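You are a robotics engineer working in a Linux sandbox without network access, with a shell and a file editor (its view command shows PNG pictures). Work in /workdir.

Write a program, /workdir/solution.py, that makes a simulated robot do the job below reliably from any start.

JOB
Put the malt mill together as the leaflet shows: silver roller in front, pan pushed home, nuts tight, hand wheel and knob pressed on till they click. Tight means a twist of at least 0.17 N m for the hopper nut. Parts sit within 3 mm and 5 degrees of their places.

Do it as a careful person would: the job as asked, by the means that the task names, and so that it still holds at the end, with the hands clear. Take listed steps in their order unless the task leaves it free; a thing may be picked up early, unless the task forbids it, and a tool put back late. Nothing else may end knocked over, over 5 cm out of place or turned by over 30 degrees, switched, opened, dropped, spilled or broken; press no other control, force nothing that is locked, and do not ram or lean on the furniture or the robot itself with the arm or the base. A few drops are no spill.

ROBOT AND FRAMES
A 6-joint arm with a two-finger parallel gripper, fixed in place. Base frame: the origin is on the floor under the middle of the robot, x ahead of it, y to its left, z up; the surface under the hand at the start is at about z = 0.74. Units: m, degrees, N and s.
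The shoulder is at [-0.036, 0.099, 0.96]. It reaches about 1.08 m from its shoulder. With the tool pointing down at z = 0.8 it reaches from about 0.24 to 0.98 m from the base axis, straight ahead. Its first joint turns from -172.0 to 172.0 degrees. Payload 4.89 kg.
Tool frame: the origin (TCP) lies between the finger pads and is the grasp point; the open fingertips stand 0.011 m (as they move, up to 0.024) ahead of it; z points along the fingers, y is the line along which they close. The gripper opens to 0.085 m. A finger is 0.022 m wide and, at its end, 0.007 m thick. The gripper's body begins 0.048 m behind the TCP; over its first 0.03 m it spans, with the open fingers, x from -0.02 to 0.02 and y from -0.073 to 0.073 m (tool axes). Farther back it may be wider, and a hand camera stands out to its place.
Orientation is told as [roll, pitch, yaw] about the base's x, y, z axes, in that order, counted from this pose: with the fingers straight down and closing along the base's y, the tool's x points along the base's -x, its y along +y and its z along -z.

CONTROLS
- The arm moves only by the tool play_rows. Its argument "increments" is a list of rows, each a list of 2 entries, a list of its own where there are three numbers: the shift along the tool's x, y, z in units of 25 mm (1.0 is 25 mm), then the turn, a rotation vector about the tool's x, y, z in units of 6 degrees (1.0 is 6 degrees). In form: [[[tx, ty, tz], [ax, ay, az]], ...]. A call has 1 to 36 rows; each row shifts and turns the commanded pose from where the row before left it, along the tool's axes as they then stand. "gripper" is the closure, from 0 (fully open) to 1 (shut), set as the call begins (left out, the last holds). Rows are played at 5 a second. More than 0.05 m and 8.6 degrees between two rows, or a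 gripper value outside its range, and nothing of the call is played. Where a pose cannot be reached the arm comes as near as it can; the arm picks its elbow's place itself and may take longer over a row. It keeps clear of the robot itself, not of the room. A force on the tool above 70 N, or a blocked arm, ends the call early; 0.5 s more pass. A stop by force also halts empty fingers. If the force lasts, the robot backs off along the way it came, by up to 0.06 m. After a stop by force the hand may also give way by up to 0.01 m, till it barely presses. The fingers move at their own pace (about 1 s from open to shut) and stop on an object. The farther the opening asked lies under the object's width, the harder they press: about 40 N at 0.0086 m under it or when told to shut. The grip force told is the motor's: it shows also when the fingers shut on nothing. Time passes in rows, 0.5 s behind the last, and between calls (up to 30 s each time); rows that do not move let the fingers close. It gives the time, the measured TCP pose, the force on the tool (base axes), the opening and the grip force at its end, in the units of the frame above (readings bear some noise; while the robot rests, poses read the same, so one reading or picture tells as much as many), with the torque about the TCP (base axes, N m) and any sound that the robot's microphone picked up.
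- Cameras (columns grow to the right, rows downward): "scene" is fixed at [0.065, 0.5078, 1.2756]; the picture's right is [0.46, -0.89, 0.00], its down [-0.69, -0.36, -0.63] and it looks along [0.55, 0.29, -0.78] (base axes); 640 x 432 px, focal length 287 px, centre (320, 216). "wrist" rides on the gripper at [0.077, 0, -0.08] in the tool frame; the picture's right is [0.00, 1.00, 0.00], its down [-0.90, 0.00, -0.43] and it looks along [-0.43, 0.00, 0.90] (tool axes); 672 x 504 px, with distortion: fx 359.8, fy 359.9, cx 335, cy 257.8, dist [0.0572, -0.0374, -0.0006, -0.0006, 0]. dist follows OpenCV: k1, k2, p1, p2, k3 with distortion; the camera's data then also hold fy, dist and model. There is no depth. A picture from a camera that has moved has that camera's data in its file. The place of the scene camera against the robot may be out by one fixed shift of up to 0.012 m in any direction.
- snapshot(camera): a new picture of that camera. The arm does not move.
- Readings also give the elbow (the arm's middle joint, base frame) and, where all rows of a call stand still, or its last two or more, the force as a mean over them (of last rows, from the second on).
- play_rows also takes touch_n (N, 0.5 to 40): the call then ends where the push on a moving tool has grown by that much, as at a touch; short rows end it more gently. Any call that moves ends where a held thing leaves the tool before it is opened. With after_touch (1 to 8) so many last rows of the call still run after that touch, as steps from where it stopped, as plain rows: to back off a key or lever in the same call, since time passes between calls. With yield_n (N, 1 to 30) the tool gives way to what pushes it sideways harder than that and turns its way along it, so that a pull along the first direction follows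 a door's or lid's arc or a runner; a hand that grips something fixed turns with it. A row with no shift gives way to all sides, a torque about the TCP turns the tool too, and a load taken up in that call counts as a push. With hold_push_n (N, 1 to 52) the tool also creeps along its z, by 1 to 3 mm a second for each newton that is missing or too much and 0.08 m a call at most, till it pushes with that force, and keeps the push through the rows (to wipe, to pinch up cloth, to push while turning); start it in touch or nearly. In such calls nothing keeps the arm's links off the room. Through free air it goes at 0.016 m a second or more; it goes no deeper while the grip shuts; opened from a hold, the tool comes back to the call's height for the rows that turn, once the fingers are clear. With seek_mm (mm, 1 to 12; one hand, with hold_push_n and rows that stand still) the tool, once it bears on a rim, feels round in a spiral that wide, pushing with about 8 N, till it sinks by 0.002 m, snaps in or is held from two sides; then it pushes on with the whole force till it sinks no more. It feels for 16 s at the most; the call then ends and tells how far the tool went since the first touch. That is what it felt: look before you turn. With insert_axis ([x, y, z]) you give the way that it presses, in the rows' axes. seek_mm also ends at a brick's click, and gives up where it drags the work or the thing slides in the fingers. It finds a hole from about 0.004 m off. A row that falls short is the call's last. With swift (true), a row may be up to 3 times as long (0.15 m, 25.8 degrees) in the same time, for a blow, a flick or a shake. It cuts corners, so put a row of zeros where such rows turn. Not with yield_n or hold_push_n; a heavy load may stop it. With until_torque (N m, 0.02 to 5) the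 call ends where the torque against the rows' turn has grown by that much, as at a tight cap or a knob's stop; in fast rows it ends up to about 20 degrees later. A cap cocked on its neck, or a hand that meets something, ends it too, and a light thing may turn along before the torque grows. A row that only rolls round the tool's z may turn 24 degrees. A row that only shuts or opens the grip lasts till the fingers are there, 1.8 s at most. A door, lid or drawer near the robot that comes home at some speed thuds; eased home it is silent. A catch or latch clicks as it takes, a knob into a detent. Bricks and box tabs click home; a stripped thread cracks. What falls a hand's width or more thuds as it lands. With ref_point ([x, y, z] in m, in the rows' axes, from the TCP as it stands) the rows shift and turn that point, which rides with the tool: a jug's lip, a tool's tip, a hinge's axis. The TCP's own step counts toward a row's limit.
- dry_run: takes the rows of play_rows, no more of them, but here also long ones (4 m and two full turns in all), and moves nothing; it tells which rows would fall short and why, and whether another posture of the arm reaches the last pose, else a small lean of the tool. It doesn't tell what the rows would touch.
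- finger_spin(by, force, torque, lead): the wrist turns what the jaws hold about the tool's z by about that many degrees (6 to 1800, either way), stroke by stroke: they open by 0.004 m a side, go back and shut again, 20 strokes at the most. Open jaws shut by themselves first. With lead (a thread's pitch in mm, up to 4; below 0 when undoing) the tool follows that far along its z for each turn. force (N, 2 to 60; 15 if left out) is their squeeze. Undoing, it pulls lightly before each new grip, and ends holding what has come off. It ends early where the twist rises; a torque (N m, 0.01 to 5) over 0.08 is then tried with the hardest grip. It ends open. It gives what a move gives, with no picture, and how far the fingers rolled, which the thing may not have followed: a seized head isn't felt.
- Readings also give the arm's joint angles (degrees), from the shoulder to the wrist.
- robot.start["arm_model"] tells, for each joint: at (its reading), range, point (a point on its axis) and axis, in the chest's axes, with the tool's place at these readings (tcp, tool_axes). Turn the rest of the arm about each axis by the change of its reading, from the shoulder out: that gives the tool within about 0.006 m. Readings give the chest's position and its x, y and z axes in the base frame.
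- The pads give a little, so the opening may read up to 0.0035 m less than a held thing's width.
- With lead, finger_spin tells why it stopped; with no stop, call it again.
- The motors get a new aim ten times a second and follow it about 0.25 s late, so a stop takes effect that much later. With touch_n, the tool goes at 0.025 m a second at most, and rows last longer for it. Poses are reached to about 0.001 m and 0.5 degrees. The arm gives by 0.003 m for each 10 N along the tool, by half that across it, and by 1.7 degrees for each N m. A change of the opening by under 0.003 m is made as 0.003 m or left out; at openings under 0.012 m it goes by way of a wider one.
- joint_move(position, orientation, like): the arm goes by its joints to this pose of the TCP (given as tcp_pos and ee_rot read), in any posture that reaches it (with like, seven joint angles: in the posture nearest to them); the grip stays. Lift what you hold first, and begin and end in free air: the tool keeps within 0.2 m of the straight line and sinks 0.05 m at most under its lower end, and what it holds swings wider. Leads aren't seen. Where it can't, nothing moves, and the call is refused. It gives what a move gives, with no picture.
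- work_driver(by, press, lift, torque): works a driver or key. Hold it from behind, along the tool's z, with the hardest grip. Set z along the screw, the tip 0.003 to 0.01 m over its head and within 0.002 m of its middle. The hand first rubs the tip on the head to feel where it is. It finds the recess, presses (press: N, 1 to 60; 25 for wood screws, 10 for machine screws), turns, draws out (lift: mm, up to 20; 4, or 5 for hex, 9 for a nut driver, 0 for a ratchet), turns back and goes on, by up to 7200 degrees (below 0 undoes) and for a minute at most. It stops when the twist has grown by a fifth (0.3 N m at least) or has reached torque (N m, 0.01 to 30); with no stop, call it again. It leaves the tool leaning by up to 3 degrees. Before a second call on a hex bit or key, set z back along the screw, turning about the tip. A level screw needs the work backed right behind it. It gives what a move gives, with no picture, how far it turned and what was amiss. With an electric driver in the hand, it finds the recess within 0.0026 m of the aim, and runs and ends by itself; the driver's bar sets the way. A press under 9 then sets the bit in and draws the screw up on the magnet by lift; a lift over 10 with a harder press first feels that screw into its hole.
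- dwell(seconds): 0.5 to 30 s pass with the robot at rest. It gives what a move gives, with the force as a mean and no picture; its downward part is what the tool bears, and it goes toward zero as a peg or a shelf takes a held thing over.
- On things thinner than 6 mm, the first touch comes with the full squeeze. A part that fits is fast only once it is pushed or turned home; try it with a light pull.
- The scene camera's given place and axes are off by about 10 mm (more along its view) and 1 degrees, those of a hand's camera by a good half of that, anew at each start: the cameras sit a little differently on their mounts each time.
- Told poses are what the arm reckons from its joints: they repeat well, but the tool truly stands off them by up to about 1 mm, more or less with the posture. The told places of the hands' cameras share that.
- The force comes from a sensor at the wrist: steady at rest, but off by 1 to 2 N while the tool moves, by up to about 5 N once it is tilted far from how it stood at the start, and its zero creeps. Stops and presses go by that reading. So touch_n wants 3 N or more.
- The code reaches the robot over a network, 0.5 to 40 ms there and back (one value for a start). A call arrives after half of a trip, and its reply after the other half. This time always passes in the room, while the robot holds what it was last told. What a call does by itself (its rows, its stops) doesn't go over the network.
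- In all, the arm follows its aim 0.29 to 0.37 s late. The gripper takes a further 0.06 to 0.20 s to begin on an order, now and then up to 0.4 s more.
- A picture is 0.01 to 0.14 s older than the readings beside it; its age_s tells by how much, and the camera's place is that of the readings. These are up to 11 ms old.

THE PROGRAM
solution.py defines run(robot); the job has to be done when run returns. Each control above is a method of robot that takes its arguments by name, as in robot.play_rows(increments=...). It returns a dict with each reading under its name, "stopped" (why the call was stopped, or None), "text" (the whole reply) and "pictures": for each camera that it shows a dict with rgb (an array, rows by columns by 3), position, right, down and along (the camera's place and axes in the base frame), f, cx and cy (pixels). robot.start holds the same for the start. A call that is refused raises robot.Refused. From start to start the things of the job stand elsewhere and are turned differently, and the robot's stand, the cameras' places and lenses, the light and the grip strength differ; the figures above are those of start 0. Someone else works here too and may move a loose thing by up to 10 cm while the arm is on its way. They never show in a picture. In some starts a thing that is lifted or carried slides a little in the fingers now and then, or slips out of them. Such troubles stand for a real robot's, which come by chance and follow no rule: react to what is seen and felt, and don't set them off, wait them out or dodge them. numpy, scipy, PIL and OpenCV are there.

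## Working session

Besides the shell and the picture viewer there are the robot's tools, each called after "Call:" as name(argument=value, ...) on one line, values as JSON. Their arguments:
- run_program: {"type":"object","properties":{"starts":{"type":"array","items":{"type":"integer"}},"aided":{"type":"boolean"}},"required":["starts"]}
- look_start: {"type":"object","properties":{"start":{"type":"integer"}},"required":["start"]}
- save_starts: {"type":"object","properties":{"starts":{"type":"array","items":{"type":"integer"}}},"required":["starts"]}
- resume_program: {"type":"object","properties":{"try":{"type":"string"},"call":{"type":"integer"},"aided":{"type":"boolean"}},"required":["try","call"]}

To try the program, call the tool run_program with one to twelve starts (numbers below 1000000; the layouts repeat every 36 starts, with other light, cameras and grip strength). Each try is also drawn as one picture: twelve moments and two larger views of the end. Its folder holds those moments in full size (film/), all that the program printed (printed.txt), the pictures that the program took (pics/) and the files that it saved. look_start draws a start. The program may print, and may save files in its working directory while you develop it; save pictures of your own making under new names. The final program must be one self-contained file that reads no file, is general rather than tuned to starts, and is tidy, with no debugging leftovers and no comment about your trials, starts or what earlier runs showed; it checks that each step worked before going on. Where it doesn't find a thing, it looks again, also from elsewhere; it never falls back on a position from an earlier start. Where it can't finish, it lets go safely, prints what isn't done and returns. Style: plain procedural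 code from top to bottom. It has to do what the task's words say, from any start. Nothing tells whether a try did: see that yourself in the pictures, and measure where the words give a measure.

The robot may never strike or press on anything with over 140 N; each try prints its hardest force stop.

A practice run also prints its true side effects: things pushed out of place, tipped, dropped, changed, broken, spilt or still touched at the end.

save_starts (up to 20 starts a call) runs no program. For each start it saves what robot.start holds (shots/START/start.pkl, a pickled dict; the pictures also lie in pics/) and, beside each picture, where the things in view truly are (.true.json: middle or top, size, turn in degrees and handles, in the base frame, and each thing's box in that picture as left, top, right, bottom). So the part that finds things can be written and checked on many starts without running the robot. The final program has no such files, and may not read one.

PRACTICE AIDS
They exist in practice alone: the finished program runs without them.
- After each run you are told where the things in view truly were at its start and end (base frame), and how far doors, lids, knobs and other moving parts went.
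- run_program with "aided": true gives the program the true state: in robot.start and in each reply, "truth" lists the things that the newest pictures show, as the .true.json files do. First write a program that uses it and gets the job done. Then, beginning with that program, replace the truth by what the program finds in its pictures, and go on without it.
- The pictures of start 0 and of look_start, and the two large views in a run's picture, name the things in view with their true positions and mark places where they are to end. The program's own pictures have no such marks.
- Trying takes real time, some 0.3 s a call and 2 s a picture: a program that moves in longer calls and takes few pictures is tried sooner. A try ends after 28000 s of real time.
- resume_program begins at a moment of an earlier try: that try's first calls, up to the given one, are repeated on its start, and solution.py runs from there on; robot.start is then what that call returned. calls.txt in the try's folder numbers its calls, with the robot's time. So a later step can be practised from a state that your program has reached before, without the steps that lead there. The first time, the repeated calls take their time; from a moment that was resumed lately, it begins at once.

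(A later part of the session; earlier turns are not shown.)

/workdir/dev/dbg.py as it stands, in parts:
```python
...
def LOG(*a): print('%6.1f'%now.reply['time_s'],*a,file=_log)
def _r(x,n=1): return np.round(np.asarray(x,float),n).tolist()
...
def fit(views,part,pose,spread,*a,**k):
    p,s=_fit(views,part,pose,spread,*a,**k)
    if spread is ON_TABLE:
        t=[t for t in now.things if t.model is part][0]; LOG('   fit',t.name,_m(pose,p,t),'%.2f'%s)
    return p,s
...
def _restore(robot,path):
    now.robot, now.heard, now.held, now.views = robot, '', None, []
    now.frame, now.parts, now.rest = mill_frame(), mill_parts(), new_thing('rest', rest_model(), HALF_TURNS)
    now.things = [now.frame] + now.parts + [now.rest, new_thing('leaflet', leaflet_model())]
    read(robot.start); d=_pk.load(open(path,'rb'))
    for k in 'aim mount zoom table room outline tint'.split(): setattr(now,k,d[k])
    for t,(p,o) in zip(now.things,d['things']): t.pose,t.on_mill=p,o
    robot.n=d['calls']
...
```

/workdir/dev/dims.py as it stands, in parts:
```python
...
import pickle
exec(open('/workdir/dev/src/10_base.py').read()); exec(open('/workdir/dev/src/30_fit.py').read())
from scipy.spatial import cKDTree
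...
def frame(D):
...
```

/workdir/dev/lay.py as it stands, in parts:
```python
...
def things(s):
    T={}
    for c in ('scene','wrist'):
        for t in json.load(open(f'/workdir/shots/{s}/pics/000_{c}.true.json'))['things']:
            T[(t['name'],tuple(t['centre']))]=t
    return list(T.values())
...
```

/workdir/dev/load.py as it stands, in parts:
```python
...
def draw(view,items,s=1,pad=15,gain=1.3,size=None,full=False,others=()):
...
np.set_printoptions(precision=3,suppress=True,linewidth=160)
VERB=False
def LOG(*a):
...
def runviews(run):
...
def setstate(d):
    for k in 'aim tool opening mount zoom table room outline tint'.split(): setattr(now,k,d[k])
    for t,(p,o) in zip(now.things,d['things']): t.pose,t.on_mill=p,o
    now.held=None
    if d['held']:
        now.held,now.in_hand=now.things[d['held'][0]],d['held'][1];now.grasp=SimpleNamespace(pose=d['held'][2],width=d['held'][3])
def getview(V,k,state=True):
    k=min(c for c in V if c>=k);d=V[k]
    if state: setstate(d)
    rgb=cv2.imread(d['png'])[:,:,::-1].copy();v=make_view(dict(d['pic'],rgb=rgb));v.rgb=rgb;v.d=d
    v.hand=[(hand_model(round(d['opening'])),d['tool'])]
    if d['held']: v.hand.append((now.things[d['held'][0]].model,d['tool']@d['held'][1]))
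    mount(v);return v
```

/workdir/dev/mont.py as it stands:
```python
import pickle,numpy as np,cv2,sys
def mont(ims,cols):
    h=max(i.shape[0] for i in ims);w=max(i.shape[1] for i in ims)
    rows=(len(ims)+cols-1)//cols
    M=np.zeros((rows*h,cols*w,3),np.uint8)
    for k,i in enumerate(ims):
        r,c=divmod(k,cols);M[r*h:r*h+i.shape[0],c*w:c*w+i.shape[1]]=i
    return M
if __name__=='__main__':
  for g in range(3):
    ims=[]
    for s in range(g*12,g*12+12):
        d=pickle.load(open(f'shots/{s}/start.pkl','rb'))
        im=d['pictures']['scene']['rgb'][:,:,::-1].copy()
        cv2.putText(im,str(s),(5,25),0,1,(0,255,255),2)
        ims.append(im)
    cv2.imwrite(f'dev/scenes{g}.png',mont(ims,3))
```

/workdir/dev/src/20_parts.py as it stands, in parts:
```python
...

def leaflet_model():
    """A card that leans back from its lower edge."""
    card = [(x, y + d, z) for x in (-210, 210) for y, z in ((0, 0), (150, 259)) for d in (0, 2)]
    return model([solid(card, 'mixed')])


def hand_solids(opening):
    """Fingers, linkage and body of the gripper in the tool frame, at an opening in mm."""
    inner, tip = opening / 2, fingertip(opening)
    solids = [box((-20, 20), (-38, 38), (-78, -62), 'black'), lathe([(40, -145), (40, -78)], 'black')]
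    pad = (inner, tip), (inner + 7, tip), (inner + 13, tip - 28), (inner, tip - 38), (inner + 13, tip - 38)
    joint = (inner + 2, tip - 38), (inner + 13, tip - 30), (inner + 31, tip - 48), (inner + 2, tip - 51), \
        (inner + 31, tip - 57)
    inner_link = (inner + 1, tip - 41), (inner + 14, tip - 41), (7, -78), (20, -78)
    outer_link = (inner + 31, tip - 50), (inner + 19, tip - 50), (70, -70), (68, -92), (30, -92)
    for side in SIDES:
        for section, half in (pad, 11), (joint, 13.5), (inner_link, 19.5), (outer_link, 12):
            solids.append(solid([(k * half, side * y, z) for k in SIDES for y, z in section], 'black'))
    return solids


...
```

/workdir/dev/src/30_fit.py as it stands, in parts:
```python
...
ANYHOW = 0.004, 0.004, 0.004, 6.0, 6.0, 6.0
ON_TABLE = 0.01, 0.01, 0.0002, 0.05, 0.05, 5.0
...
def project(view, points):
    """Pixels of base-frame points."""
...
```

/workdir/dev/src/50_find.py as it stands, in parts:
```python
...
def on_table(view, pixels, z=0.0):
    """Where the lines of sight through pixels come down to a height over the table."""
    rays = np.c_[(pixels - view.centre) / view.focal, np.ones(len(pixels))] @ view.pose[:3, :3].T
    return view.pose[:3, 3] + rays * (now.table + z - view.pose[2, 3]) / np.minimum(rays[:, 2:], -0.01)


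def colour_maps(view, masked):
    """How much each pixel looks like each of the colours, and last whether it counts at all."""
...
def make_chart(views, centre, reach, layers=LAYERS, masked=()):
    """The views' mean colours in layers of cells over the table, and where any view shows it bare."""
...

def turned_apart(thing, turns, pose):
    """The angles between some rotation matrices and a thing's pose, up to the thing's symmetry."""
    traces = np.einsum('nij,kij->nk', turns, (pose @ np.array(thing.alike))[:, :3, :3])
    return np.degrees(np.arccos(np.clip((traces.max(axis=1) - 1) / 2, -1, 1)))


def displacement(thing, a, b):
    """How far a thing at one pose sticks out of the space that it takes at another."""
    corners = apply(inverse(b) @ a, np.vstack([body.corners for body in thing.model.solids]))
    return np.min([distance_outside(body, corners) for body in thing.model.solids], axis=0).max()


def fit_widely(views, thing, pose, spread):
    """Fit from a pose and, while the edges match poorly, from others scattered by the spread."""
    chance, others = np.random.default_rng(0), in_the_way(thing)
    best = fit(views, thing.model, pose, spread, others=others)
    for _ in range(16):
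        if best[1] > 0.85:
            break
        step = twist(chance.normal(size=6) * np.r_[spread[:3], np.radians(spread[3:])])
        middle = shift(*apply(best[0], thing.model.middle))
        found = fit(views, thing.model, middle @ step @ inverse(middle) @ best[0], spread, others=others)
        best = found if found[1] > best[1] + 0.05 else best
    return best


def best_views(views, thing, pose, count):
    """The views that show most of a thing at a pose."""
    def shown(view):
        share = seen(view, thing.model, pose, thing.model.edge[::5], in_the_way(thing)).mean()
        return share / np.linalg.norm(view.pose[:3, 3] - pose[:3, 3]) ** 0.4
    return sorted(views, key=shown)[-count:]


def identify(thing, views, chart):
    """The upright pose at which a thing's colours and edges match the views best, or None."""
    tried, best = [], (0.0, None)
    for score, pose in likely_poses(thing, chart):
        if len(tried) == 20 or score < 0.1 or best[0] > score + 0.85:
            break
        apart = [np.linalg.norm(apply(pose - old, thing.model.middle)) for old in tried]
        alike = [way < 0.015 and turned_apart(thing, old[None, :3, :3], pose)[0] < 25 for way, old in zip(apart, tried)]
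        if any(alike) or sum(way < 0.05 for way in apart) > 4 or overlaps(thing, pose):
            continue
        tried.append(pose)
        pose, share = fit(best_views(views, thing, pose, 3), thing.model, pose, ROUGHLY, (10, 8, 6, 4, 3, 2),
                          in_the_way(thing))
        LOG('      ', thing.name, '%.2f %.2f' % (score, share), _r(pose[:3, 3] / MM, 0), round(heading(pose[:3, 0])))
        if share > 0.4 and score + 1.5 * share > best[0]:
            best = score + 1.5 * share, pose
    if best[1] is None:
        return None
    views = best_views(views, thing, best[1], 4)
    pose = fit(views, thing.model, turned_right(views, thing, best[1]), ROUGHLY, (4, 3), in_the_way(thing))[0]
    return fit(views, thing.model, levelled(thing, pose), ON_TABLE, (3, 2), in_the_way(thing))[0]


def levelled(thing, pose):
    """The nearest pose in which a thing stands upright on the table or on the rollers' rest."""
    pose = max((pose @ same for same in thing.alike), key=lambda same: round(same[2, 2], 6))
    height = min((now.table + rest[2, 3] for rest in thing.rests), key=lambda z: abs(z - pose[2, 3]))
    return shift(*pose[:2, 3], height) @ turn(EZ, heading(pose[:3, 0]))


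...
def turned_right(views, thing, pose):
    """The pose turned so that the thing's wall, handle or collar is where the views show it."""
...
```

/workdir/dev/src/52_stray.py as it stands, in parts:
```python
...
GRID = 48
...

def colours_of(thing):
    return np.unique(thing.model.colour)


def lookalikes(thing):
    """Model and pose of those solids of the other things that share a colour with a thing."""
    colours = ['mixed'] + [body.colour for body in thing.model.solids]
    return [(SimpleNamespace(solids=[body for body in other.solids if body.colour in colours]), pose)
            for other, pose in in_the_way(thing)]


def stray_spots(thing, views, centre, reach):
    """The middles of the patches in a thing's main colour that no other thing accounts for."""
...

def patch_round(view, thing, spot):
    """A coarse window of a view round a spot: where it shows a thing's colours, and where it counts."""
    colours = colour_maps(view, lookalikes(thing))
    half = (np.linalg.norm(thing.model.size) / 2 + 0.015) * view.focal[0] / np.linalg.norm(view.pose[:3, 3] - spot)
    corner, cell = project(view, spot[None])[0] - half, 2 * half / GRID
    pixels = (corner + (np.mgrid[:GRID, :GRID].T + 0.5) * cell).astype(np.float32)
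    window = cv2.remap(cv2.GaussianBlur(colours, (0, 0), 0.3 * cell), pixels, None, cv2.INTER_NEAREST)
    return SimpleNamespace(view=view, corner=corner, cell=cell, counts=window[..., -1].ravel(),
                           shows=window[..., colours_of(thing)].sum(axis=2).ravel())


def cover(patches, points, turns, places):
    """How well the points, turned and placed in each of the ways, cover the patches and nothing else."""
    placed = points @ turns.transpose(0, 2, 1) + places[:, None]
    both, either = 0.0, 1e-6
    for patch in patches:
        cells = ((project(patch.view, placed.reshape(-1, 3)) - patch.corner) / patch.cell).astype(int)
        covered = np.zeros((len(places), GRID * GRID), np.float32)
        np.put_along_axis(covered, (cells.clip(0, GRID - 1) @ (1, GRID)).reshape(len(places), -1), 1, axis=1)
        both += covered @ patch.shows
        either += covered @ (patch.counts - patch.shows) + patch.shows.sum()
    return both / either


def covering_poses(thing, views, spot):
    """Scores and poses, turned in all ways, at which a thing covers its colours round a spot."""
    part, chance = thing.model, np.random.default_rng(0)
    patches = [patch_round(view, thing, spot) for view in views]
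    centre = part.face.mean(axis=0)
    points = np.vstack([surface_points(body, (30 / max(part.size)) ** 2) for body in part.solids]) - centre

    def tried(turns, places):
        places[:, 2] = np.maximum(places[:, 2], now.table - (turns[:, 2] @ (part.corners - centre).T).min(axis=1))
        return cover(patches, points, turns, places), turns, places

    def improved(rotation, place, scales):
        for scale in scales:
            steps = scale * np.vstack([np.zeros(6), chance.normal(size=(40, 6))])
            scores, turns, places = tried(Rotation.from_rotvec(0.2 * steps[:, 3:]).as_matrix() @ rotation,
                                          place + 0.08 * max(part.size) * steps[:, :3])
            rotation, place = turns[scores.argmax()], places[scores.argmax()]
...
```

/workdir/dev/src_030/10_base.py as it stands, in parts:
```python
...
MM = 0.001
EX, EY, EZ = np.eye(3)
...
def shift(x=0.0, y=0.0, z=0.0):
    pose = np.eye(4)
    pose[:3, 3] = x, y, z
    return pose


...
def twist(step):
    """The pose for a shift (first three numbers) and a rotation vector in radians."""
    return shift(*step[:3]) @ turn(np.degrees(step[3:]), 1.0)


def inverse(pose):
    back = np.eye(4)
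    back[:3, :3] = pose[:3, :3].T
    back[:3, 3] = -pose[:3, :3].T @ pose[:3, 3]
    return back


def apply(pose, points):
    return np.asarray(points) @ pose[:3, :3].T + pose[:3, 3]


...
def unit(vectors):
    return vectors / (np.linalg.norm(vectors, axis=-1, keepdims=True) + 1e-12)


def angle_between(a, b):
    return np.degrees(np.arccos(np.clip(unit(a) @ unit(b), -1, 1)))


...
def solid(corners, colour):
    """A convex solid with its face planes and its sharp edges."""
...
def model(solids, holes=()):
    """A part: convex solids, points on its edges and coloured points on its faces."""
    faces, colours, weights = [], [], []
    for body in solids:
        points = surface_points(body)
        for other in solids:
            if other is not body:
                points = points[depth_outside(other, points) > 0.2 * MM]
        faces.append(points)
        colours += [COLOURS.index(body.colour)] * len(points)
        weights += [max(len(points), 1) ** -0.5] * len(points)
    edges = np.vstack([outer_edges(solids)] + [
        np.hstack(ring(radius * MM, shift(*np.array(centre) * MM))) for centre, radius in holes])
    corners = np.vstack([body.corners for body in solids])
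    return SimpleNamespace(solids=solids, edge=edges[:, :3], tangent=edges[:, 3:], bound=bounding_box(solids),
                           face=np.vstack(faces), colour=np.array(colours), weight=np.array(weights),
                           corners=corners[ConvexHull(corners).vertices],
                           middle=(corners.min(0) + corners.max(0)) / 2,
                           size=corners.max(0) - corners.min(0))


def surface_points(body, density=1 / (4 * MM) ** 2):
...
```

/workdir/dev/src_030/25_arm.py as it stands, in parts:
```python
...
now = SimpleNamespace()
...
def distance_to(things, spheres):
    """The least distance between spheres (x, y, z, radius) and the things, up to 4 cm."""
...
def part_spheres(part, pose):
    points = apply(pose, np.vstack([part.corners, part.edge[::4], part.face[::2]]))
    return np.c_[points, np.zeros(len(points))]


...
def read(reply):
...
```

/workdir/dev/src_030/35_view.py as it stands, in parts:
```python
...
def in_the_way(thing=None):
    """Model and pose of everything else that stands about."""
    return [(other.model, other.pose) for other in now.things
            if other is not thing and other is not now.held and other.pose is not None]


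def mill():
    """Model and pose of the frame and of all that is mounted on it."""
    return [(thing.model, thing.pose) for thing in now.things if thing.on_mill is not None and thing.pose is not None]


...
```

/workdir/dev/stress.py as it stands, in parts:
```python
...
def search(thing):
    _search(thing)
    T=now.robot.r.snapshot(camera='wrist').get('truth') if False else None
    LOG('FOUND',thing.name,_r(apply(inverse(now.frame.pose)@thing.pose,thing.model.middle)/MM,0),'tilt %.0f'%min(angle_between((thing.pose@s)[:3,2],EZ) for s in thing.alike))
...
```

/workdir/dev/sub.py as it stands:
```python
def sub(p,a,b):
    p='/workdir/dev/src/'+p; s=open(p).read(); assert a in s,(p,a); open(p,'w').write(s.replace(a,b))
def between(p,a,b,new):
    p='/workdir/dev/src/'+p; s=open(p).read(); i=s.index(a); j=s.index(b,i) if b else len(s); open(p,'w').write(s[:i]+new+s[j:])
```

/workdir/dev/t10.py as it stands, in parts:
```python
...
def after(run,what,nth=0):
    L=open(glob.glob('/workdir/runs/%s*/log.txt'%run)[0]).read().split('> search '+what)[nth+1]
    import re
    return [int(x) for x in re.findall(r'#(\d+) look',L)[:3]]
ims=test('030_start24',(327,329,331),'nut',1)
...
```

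View /workdir/dev/v.png

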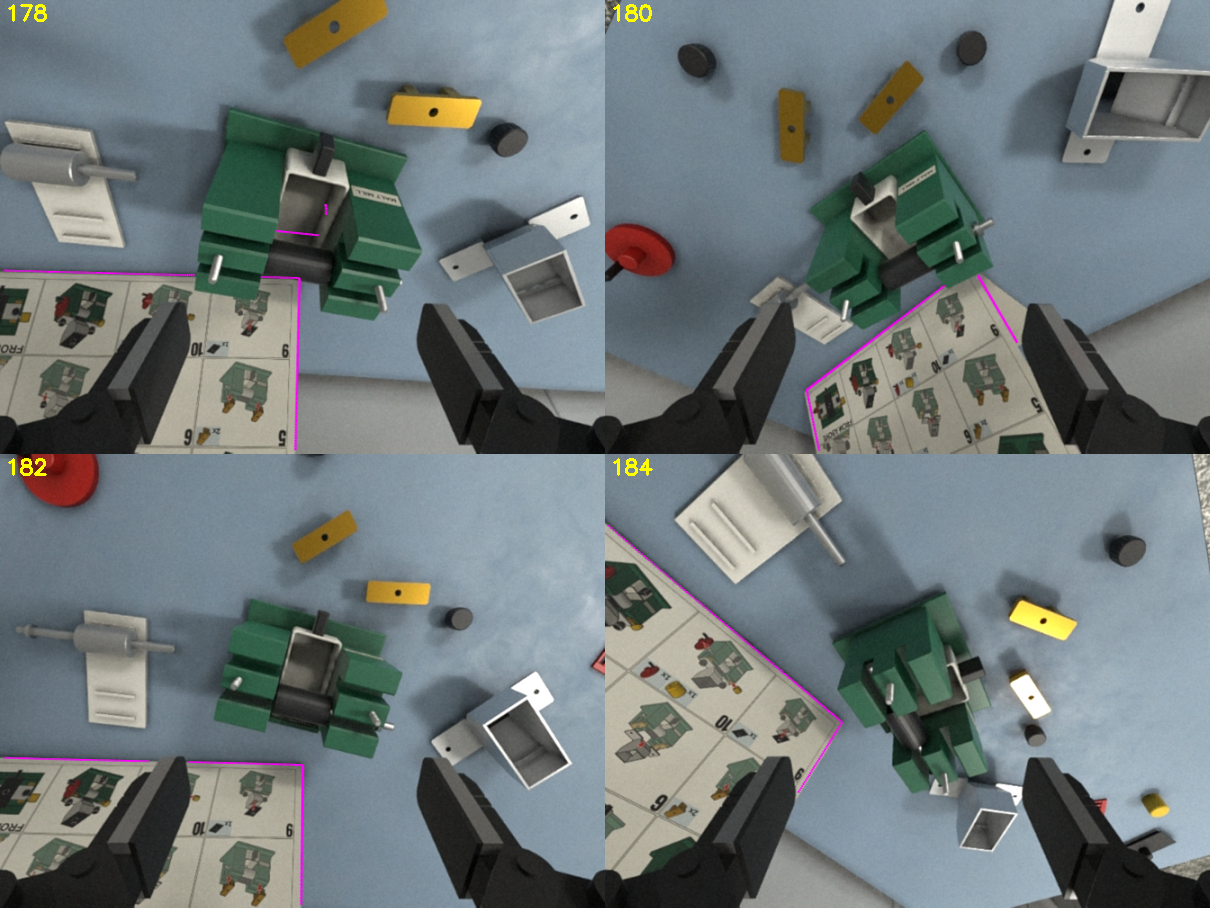

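```bash
cd /workdir && cat > dev/finds.py <<'E'
import glob,re,sys,collections
G=collections.defaultdict(list);B=collections.defaultdict(list)
for f in sorted(glob.glob('/workdir/runs/%s*/log.txt'%sys.argv[1])):
    L=open(f).read().split('\n');sh=None
    for i,l in enumerate(L):
        m=re.search(r'poses (.*) \[.*\] ([\d.]+) \[',l)
        if m: sh=m.group(2)
        m=re.search(r'FOUND (.*) \[',l)
        if m:
            nxt=next((x for x in L[i:] if 'in hand' in x or 'TROUBLE' in x or 'END' in x),'')
            (G if 'in hand' in nxt else B)[m.group(1)].append(sh[1:] if sh[0]=='0' else sh)
for n in G: print(n,'ok',' '.join(sorted(G[n])),'| bad',' '.join(sorted(B[n])))
E
python3 dev/finds.py 031; cat > dev/t15.py <<'E'
exec(open('/workdir/dev/load.py').read())
ims=[]
for run in '031_start14','031_start33','031_start26':
    V=runviews(run);best=[]
    for k in V:
        if k>40 and 'png' in V[k]:
            setstate(V[k]);lf=now.things[-1].pose;eye=apply(inverse(lf),V[k]['pic']['position'])
            d=inverse(lf)[:3,:3]@np.array(V[k]['pic']['along']);to=unit(np.array([np.sign(eye[0])*.21,.1,.05])-eye)
            if d@to>0.8: best.append((abs(eye[0]),k))
    v=getview(V,max(best)[1]);lf=now.things[-1]
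    m=model([solid([(x,y,z) for x in(-210,210) for y,z in((0,0),(150,259),(150,0))],'mixed')])
    ims.append(draw(v,[(m,lf.pose)],s=.7,full=True))
cv2.imwrite('/workdir/dev/v.png',mont(ims,3))
E
python3 dev/t15.py
```

```text
pan ok .83 .84 .84 .85 .86 .86 .88 .89 .90 | bad .53 .77 .79
black roller ok .64 .67 .74 .76 .78 .85 .86 | bad .50 .53 .54 .62 .63 .68 .70 .72 .73 .74 .74 .75 .75 .75 .75 .76 .76 .76 .76 .77 .77 .78 .78 .79 .81 .81 .82 .82 .84 .84 .84 .84 .85 .85 .85 .85 .85
silver roller ok .74 .76 .81 .81 .82 .84 .84 .87 .87 | bad .50 .52 .53 .55 .55 .56 .56 .58 .60 .60 .61 .62 .64 .66 .68 .69 .74 .75 .76 .76 .77 .81 .83 .88 .88
keeper ok .86 .86 .88 .89 .89 .89 .90 .91 .91 .92 .92 .92 .92 .92 .92 .93 .93 .93 .94 .94 .95 .95 .96 .96 | bad .65 .68
nut ok .64 .77 .78 .79 .79 .81 .82 .83 .84 .84 .85 .86 .88 .88 .88 .90 | bad .63 .63 .64 .65 .68 .77 .82 .85 .86 .89 .90 .90
hopper ok .81 .85 .86 .87 .87 .88 | bad .52 .53 .60 .60 .65 .74 .76 .79 .80 .81 .87 .87
knob ok .83 .84 .84 .84 .84 .85 .86 .87 .88 .89 .90 .90 .91 .91 .91 .91 .91 .91 .92 | bad 
guard ok .92 .94 .95 .95 | bad 
lid ok .87 .95 | bad 
```

View /workdir/dev/v.png

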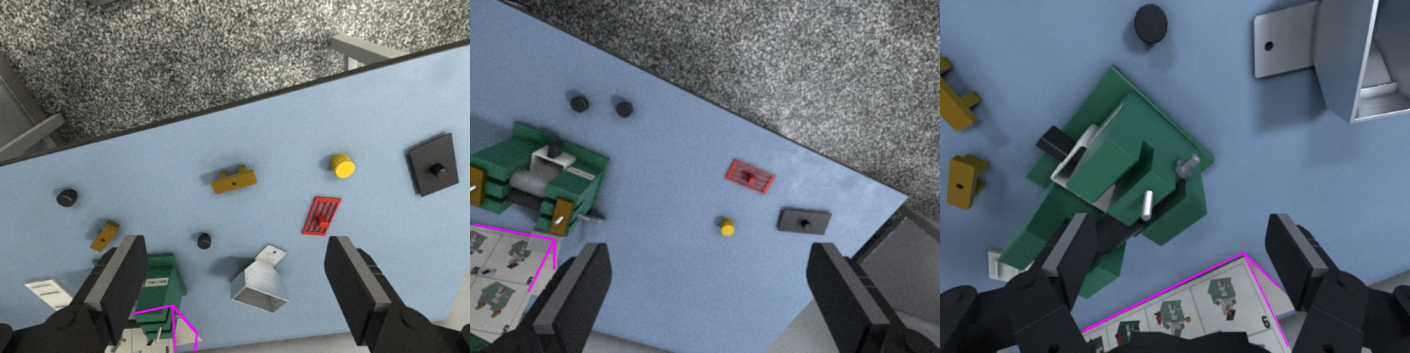

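```bash
cd /workdir && cat > /tmp/ed.py <<'E'
exec(open('/workdir/dev/sub.py').read())
between('20_parts.py','def leaflet_model','def hand_solids','''def leaflet_model():
    """A card on a wedge that leans back from its lower edge."""
    return model([solid([(x, y, z) for x in (-210, 210) for y, z in ((0, 0), (150, 259), (150, 0))], 'mixed')])


''')
between('50_find.py','def fit_widely','def best_views','''def scattered(thing, pose, spread, count):
    """Poses scattered round one by a spread of shifts and of turns about the thing's middle."""
    steps = now.chance.normal(size=(count, 6)) * np.r_[spread[:3], np.radians(spread[3:])]
    middle = shift(*apply(pose, thing.model.middle))
    return middle @ np.array([twist(step) for step in steps]) @ inverse(middle) @ pose


def fit_widely(views, thing, pose, spread):
    """Fit from a pose and, while the edges match poorly, from others round it."""
    best = fit(views, thing.model, pose, spread, others=in_the_way(thing))
    for _ in range(16):
        if best[1] < 0.85:
            start = scattered(thing, best[0], spread, 1)[0]
            found = fit(views, thing.model, start, spread, others=in_the_way(thing))
            best = found if found[1] > best[1] + 0.05 else best
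    return best


''')
between('52_stray.py','def patch_round',None,'''def patch_round(view, thing, spot):
    """A coarse window of a view round a spot: where it shows a thing's colours, and where it counts."""
    colours = colour_maps(view, lookalikes(thing))
    half = (np.linalg.norm(thing.model.size) / 2 + 0.015) * view.focal[0] / np.linalg.norm(view.pose[:3, 3] - spot)
    corner, cell = project(view, spot[None])[0] - half, 2 * half / GRID
    pixels = (corner + (np.mgrid[:GRID, :GRID].T + 0.5) * cell).astype(np.float32)
    window = cv2.remap(cv2.GaussianBlur(colours, (0, 0), 0.3 * cell), pixels, None, cv2.INTER_NEAREST)
    return SimpleNamespace(view=view, corner=corner, cell=cell, counts=0.3 + 0.7 * window[..., -1].ravel(),
                           shows=window[..., np.unique(thing.model.colour)].sum(axis=2).ravel())


def cover(patches, thing, poses):
    """How well a thing at each of the poses covers the patches' colours and nothing else."""
    placed = thing.model.skin @ poses[:, :3, :3].transpose(0, 2, 1) + poses[:, None, :3, 3]
    both, either = 0.0, 1e-6
    for patch in patches:
        cells = ((project(patch.view, placed.reshape(-1, 3)) - patch.corner) / patch.cell).astype(int)
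        covered = np.zeros((len(poses), GRID * GRID), np.float32)
        np.put_along_axis(covered, (cells.clip(0, GRID - 1) @ (1, GRID)).reshape(len(poses), -1), 1, axis=1)
        both += covered @ patch.shows
        either += covered @ (patch.counts - patch.shows) + patch.shows.sum()
    return both / either


def above_table(thing, poses):
    poses[:, 2, 3] = np.maximum(poses[:, 2, 3], now.table - (poses[:, 2, :3] @ thing.model.corners.T).min(axis=1))
    return poses


def best_cover(patches, thing, pose, scales):
    """Improve a pose's cover by trying others round it, nearer and nearer."""
    for scale in scales:
        spread = scale * np.repeat([0.08 * max(thing.model.size), 12], 3)
        poses = above_table(thing, np.vstack([[pose], scattered(thing, pose, spread, 40)]))
        pose = poses[cover(patches, thing, poses).argmax()]
    return pose


def covering_poses(patches, thing, spot):
    """Poses, turned in all ways, at which a thing covers its colours round a spot."""
    for _ in range(2):
        poses = above_table(thing, scattered(thing, shift(*spot - thing.model.middle), (0, 0, 0, 180, 180, 180), 1200))
        scores = cover(patches, thing, poses)
        spot = apply(best_cover(patches, thing, poses[scores.argmax()], (1.5, 1, 1, 0.5)), thing.model.middle)
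    found = []
    while scores.max() > 0 and len(found) < 16:
        found.append(best_cover(patches, thing, poses[scores.argmax()], (0.8, 0.6, 0.4, 0.3, 0.2, 0.1)))
        scores[turned_apart(thing, poses, poses[scores.argmax()]) < 30] = 0
    return found


def can_rest(thing, pose):
    """Whether a thing at a pose bears on something, and sinks neither into the table nor into the mill."""
    spheres, others = part_spheres(thing.model, pose), [other for other in now.things if other is not thing]
    fixed = [other for other in others if other.on_mill is not None or other.name == 'leaflet']
    height = spheres[:, 2].min() - now.table
    return min(height, distance_to(fixed, spheres)) > -4 * MM and min(height, distance_to(others, spheres)) < 5 * MM


def pose_in(views, thing, spot, guesses=()):
    """The pose that suits the views best, among some guesses and all turns round a spot, and its merit."""
    patches = [patch_round(view, thing, spot) for view in views]

    def merit(found):
        return found[1] + 0.5 * cover(patches, thing, found[0][None])[0] if can_rest(thing, found[0]) else 0.0

    fits = [fit(views, thing.model, pose, ANYHOW, (10, 7, 5, 3, 2), in_the_way(thing))
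            for pose in list(guesses) + covering_poses(patches, thing, spot)]
    if not fits:
        return None, 0.0
    best = max(fits, key=merit)
    best = max(best, fit_widely(views, thing, turned_right(views, thing, best[0]), ANYHOW), key=merit)
    pose = best[0]
    LOG('      poses', thing.name, _r(sorted(map(merit, fits), reverse=True)[:5], 2), '%.2f' % merit(best), _r(apply(inverse(now.frame.pose) @ pose, thing.model.middle) / MM, 0), 'share %.2f' % best[1], 'tilt %.0f' % angle_between(pose[:3, 2], EZ))
    if displacement(thing, pose, levelled(thing, pose)) < 3 * MM:
        pose = fit(views, thing.model, levelled(thing, pose), ON_TABLE, (3, 2), in_the_way(thing))[0]
    return pose, merit(best)
''')
between('52_stray.py','def colours_of','def lookalikes','')
between('50_find.py','def turned_apart','def displacement','''def turned_apart(thing, poses, pose):
    """The angles between some poses of a thing and another, up to the thing's symmetry."""
    traces = np.einsum('nij,kij->nk', np.array(poses)[:, :3, :3], (pose @ np.array(thing.alike))[:, :3, :3])
    return np.degrees(np.arccos(np.clip((traces.max(axis=1) - 1) / 2, -1, 1)))


''')
sub('50_find.py',"turned_apart(thing, old[None, :3, :3], pose)[0]","turned_apart(thing, [old], pose)[0]")
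sub('10_base.py',"""                           corners=corners[ConvexHull(corners).vertices],
""","""                           corners=corners[ConvexHull(corners).vertices],
                           skin=np.vstack([surface_points(body, (30 / np.ptp(corners, axis=0).max()) ** 2)
                                           for body in solids]),
""")
sub('80_mount.py',"    now.robot, now.heard, now.held, now.views = robot, '', None, []\n","    now.robot, now.heard, now.held, now.views, now.chance = robot, '', None, [], np.random.default_rng(0)\n")
s=open('/workdir/dev/load.py').read()
s=s.replace("VERB=False","VERB=False;now.chance=np.random.default_rng(0)");open('/workdir/dev/load.py','w').write(s)
s=open('/workdir/dev/dbg.py').read()
s=s.replace("    read(robot.start); d=","    now.chance=np.random.default_rng(0); read(robot.start); d=");open('/workdir/dev/dbg.py','w').write(s)
E
python3 /tmp/ed.py; cat > dev/t16.py <<'E'
# first search after each drop, on its coarse views
exec(open('/workdir/dev/load.py').read())
import re
for run in sorted(glob.glob('/workdir/runs/%s*'%sys.argv[1]))[int(sys.argv[2])::2]:
    V=runviews(run.split('/')[-1]);T=open(run+'/log.txt').read()
    for seg in T.split(' DROP ')[1:]:
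        name=re.match(r'([a-z ]+) \d',seg).group(1);s=seg.split('> search')[1]
        ks=[int(x) for x in re.findall(r'#(\d+) look',s.split('> examine')[0])[:3]]
        views=[getview(V,k) for k in ks]
        t=[t for t in now.things if t.name==name and t.pose is None][0]
        c=on_table(views[len(views)//2],views[0].centre[None],0.03)[0];t0=time.time()
        standing=identify(t,views,make_chart(views,c,0.28,masked=mill()))
        hints=[(apply(p,t.model.middle),[p]) for p in (standing,now.frame.pose@t.seats[0]) if p is not None]+[(sp,[]) for sp in stray_spots(t,views,c,0.28)]
        R=sorted((pose_in(views,t,*h) for h in hints),key=lambda r:-r[1])
        pos=lambda p:_r(apply(inverse(now.frame.pose)@p,t.model.middle)/MM,0)
        U=[]
        for p,m in R:
            if m>0 and all(np.linalg.norm(np.array(pos(p))-pos(q))>15 for q,_ in U): U.append((p,m))
        old=re.search(r'FOUND [a-z ]+ (\[.*\])',s)
        print((run.split('_')[-1][5:]+' '+name+' '+' '.join('%.2f%s'%(m,pos(p)) for p,m in U[:2])+' old '+(old.group(1) if old else '-')+' %.0fs'%(time.time()-t0)).replace('.0,',',').replace('.0]',']').replace(', ',' '),flush=True)
E
export OMP_NUM_THREADS=1; (timeout 570 python3 dev/t16.py 031 0 > /tmp/a0 2>&1 & timeout 570 python3 dev/t16.py 031 1 > /tmp/a1 2>&1; wait); cat /tmp/a0 /tmp/a1
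```

```text
14 pan 1.20[46 -87 30] 0.68[136 139 76] old [46 -86 29] 37s
14 black roller 0.76[-10 17 85] 0.49[197 191 69] old [182 212 30] 27s
14 silver roller 1.05[268 -210 17] 0.46[-12 -72 76] old [65 250 65] 23s
14 keeper 1.25[-54 -195 16] old [-54 -195 15] 7s
14 nut 1.24[101 -137 13] 0.64[-10 -39 55] old [101 -137 12] 20s
17 pan 1.26[-192 -189 21] 0.57[-211 -195 53] old [-192 -189 21] 24s
17 black roller 1.01[231 3 22] 0.36[110 -44 24] old [231 4 22] 23s
17 silver roller 1.12[170 -126 21] 0.37[-183 -212 25] old [170 -126 21] 22s
17 keeper 1.32[-64 -187 16] old [-64 -187 16] 6s
17 keeper 1.28[64 -0 106] old [64 -0 106] 5s
17 hopper 1.16[-242 36 37] 0.62[-14 163 100] old [-242 37 37] 46s
17 nut 1.15[-129 -18 12] 0.67[-11 -48 91] old [-129 -18 12] 22s
17 guard 1.31[-400 -152 12] old [-400 -151 12] 8s
17 knob 1.26[-280 89 13] 0.22[-97 20 82] old [-280 89 13] 6s
26 black roller 0.90[229 66 22] old [229 66 22] 9s
26 silver roller 0.54[-8 -78 91] old [190 234 16] 13s
29 pan 1.24[-10 -133 26] 0.79[-3 -137 40] old [50 200 14] 14s
29 black roller 0.87[325 -11 22] 0.55[35 -70 22] old [180 151 42] 17s
29 silver roller 0.95[314 -98 22] 0.59[-6 -85 75] old [314 -98 22] 24s
29 keeper 1.22[-101 -68 18] 0.77[-97 -69 34] old [-101 -69 18] 14s
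29 keeper 0.86[69 -3 106] old [261 119 25] 5s
32 silver roller 1.01[311 -105 16] 0.57[-70 -59 50] old [311 -105 16] 26s
32 keeper 1.28[-39 -179 11] old [-39 -179 11] 6s
32 keeper 1.29[381 -70 12] 0.37[65 4 106] old [381 -70 12] 7s
32 hopper 0.41[-425 -45 44] old [301 362 81] 19s
32 nut 1.16[80 -95 12] 0.70[-15 -17 17] old [80 -95 12] 22s
32 guard 1.21[-137 -11 11] 0.74[-131 -33 28] old [-137 -11 11] 15s
32 lid 1.21[-318 -14 13] 0.75[1 0 203] old [-318 -14 13] 11s
32 knob 1.17[-265 10 13] 0.36[-98 20 84] old [-264 9 13] 7s
34 pan 1.40[-185 -108 21] 0.28[0 -11 33] old [-185 -108 21] 14s
34 silver roller 0.83[270 13 16] 0.43[-48 -68 60] old [269 12 16] 22s
34 keeper 1.32[186 79 14] 0.45[100 7 119] old [186 79 14] 9s
16 pan 1.36[-209 -187 21] 0.25[0 -12 26] old [-209 -187 21] 16s
16 black roller 1.18[209 56 16] 0.49[-20 -71 84] old [210 56 16] 10s
16 silver roller 1.09[249 -156 16] 0.48[-85 -236 61] old [156 234 9] 21s
16 keeper 1.30[243 67 15] old [243 66 15] 7s
16 hopper 1.16[-350 54 37] old [-350 54 37] 11s
16 nut 1.21[-47 -223 12] 0.79[-65 8 138] old [-48 -223 12] 19s
16 nut 1.19[-131 -173 12] 0.86[68 12 134] old [-131 -173 13] 20s
16 knob 1.24[-312 -38 13] 0.40[-94 18 86] old [-312 -38 13] 5s
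25 pan 1.33[-187 -195 21] 0.18[-2 -11 29] old [-187 -195 21] 17s
25 black roller 0.68[-10 18 85] 0.36[134 55 21] old [186 184 12] 21s
25 silver roller 1.04[130 -43 16] 0.53[78 -79 84] old [130 -43 16] 21s
25 keeper  old - 2s
28 pan 1.30[-163 -132 21] old [-163 -132 21] 16s
28 black roller 0.83[278 125 15] 0.64[273 116 31] old [278 125 15] 20s
31 black roller 1.10[225 62 18] old [225 62 17] 11s
33 silver roller 0.91[224 -72 21] 0.43[104 60 143] old [224 -73 22] 19s
33 keeper 1.20[83 -190 14] old [82 -190 14] 8s
33 keeper 1.22[63 0 106] 0.75[6 27 41] old [63 0 106] 10s
33 hopper 0.91[-43 104 40] 0.49[-18 105 58] old [-18 285 16] 34s
35 black roller 1.09[212 4 16] old [212 4 16] 11s
35 keeper 1.28[-39 -18 128] old [-39 -18 128] 5s
35 hopper 1.17[-207 97 36] 0.38[-296 -97 45] old [-206 97 36] 25s
35 guard 1.31[-376 25 12] 0.28[-7 5 164] old [-376 24 12] 8s
35 knob 1.16[-185 118 13] 0.32[-92 14 84] old [-185 118 14] 6s
```

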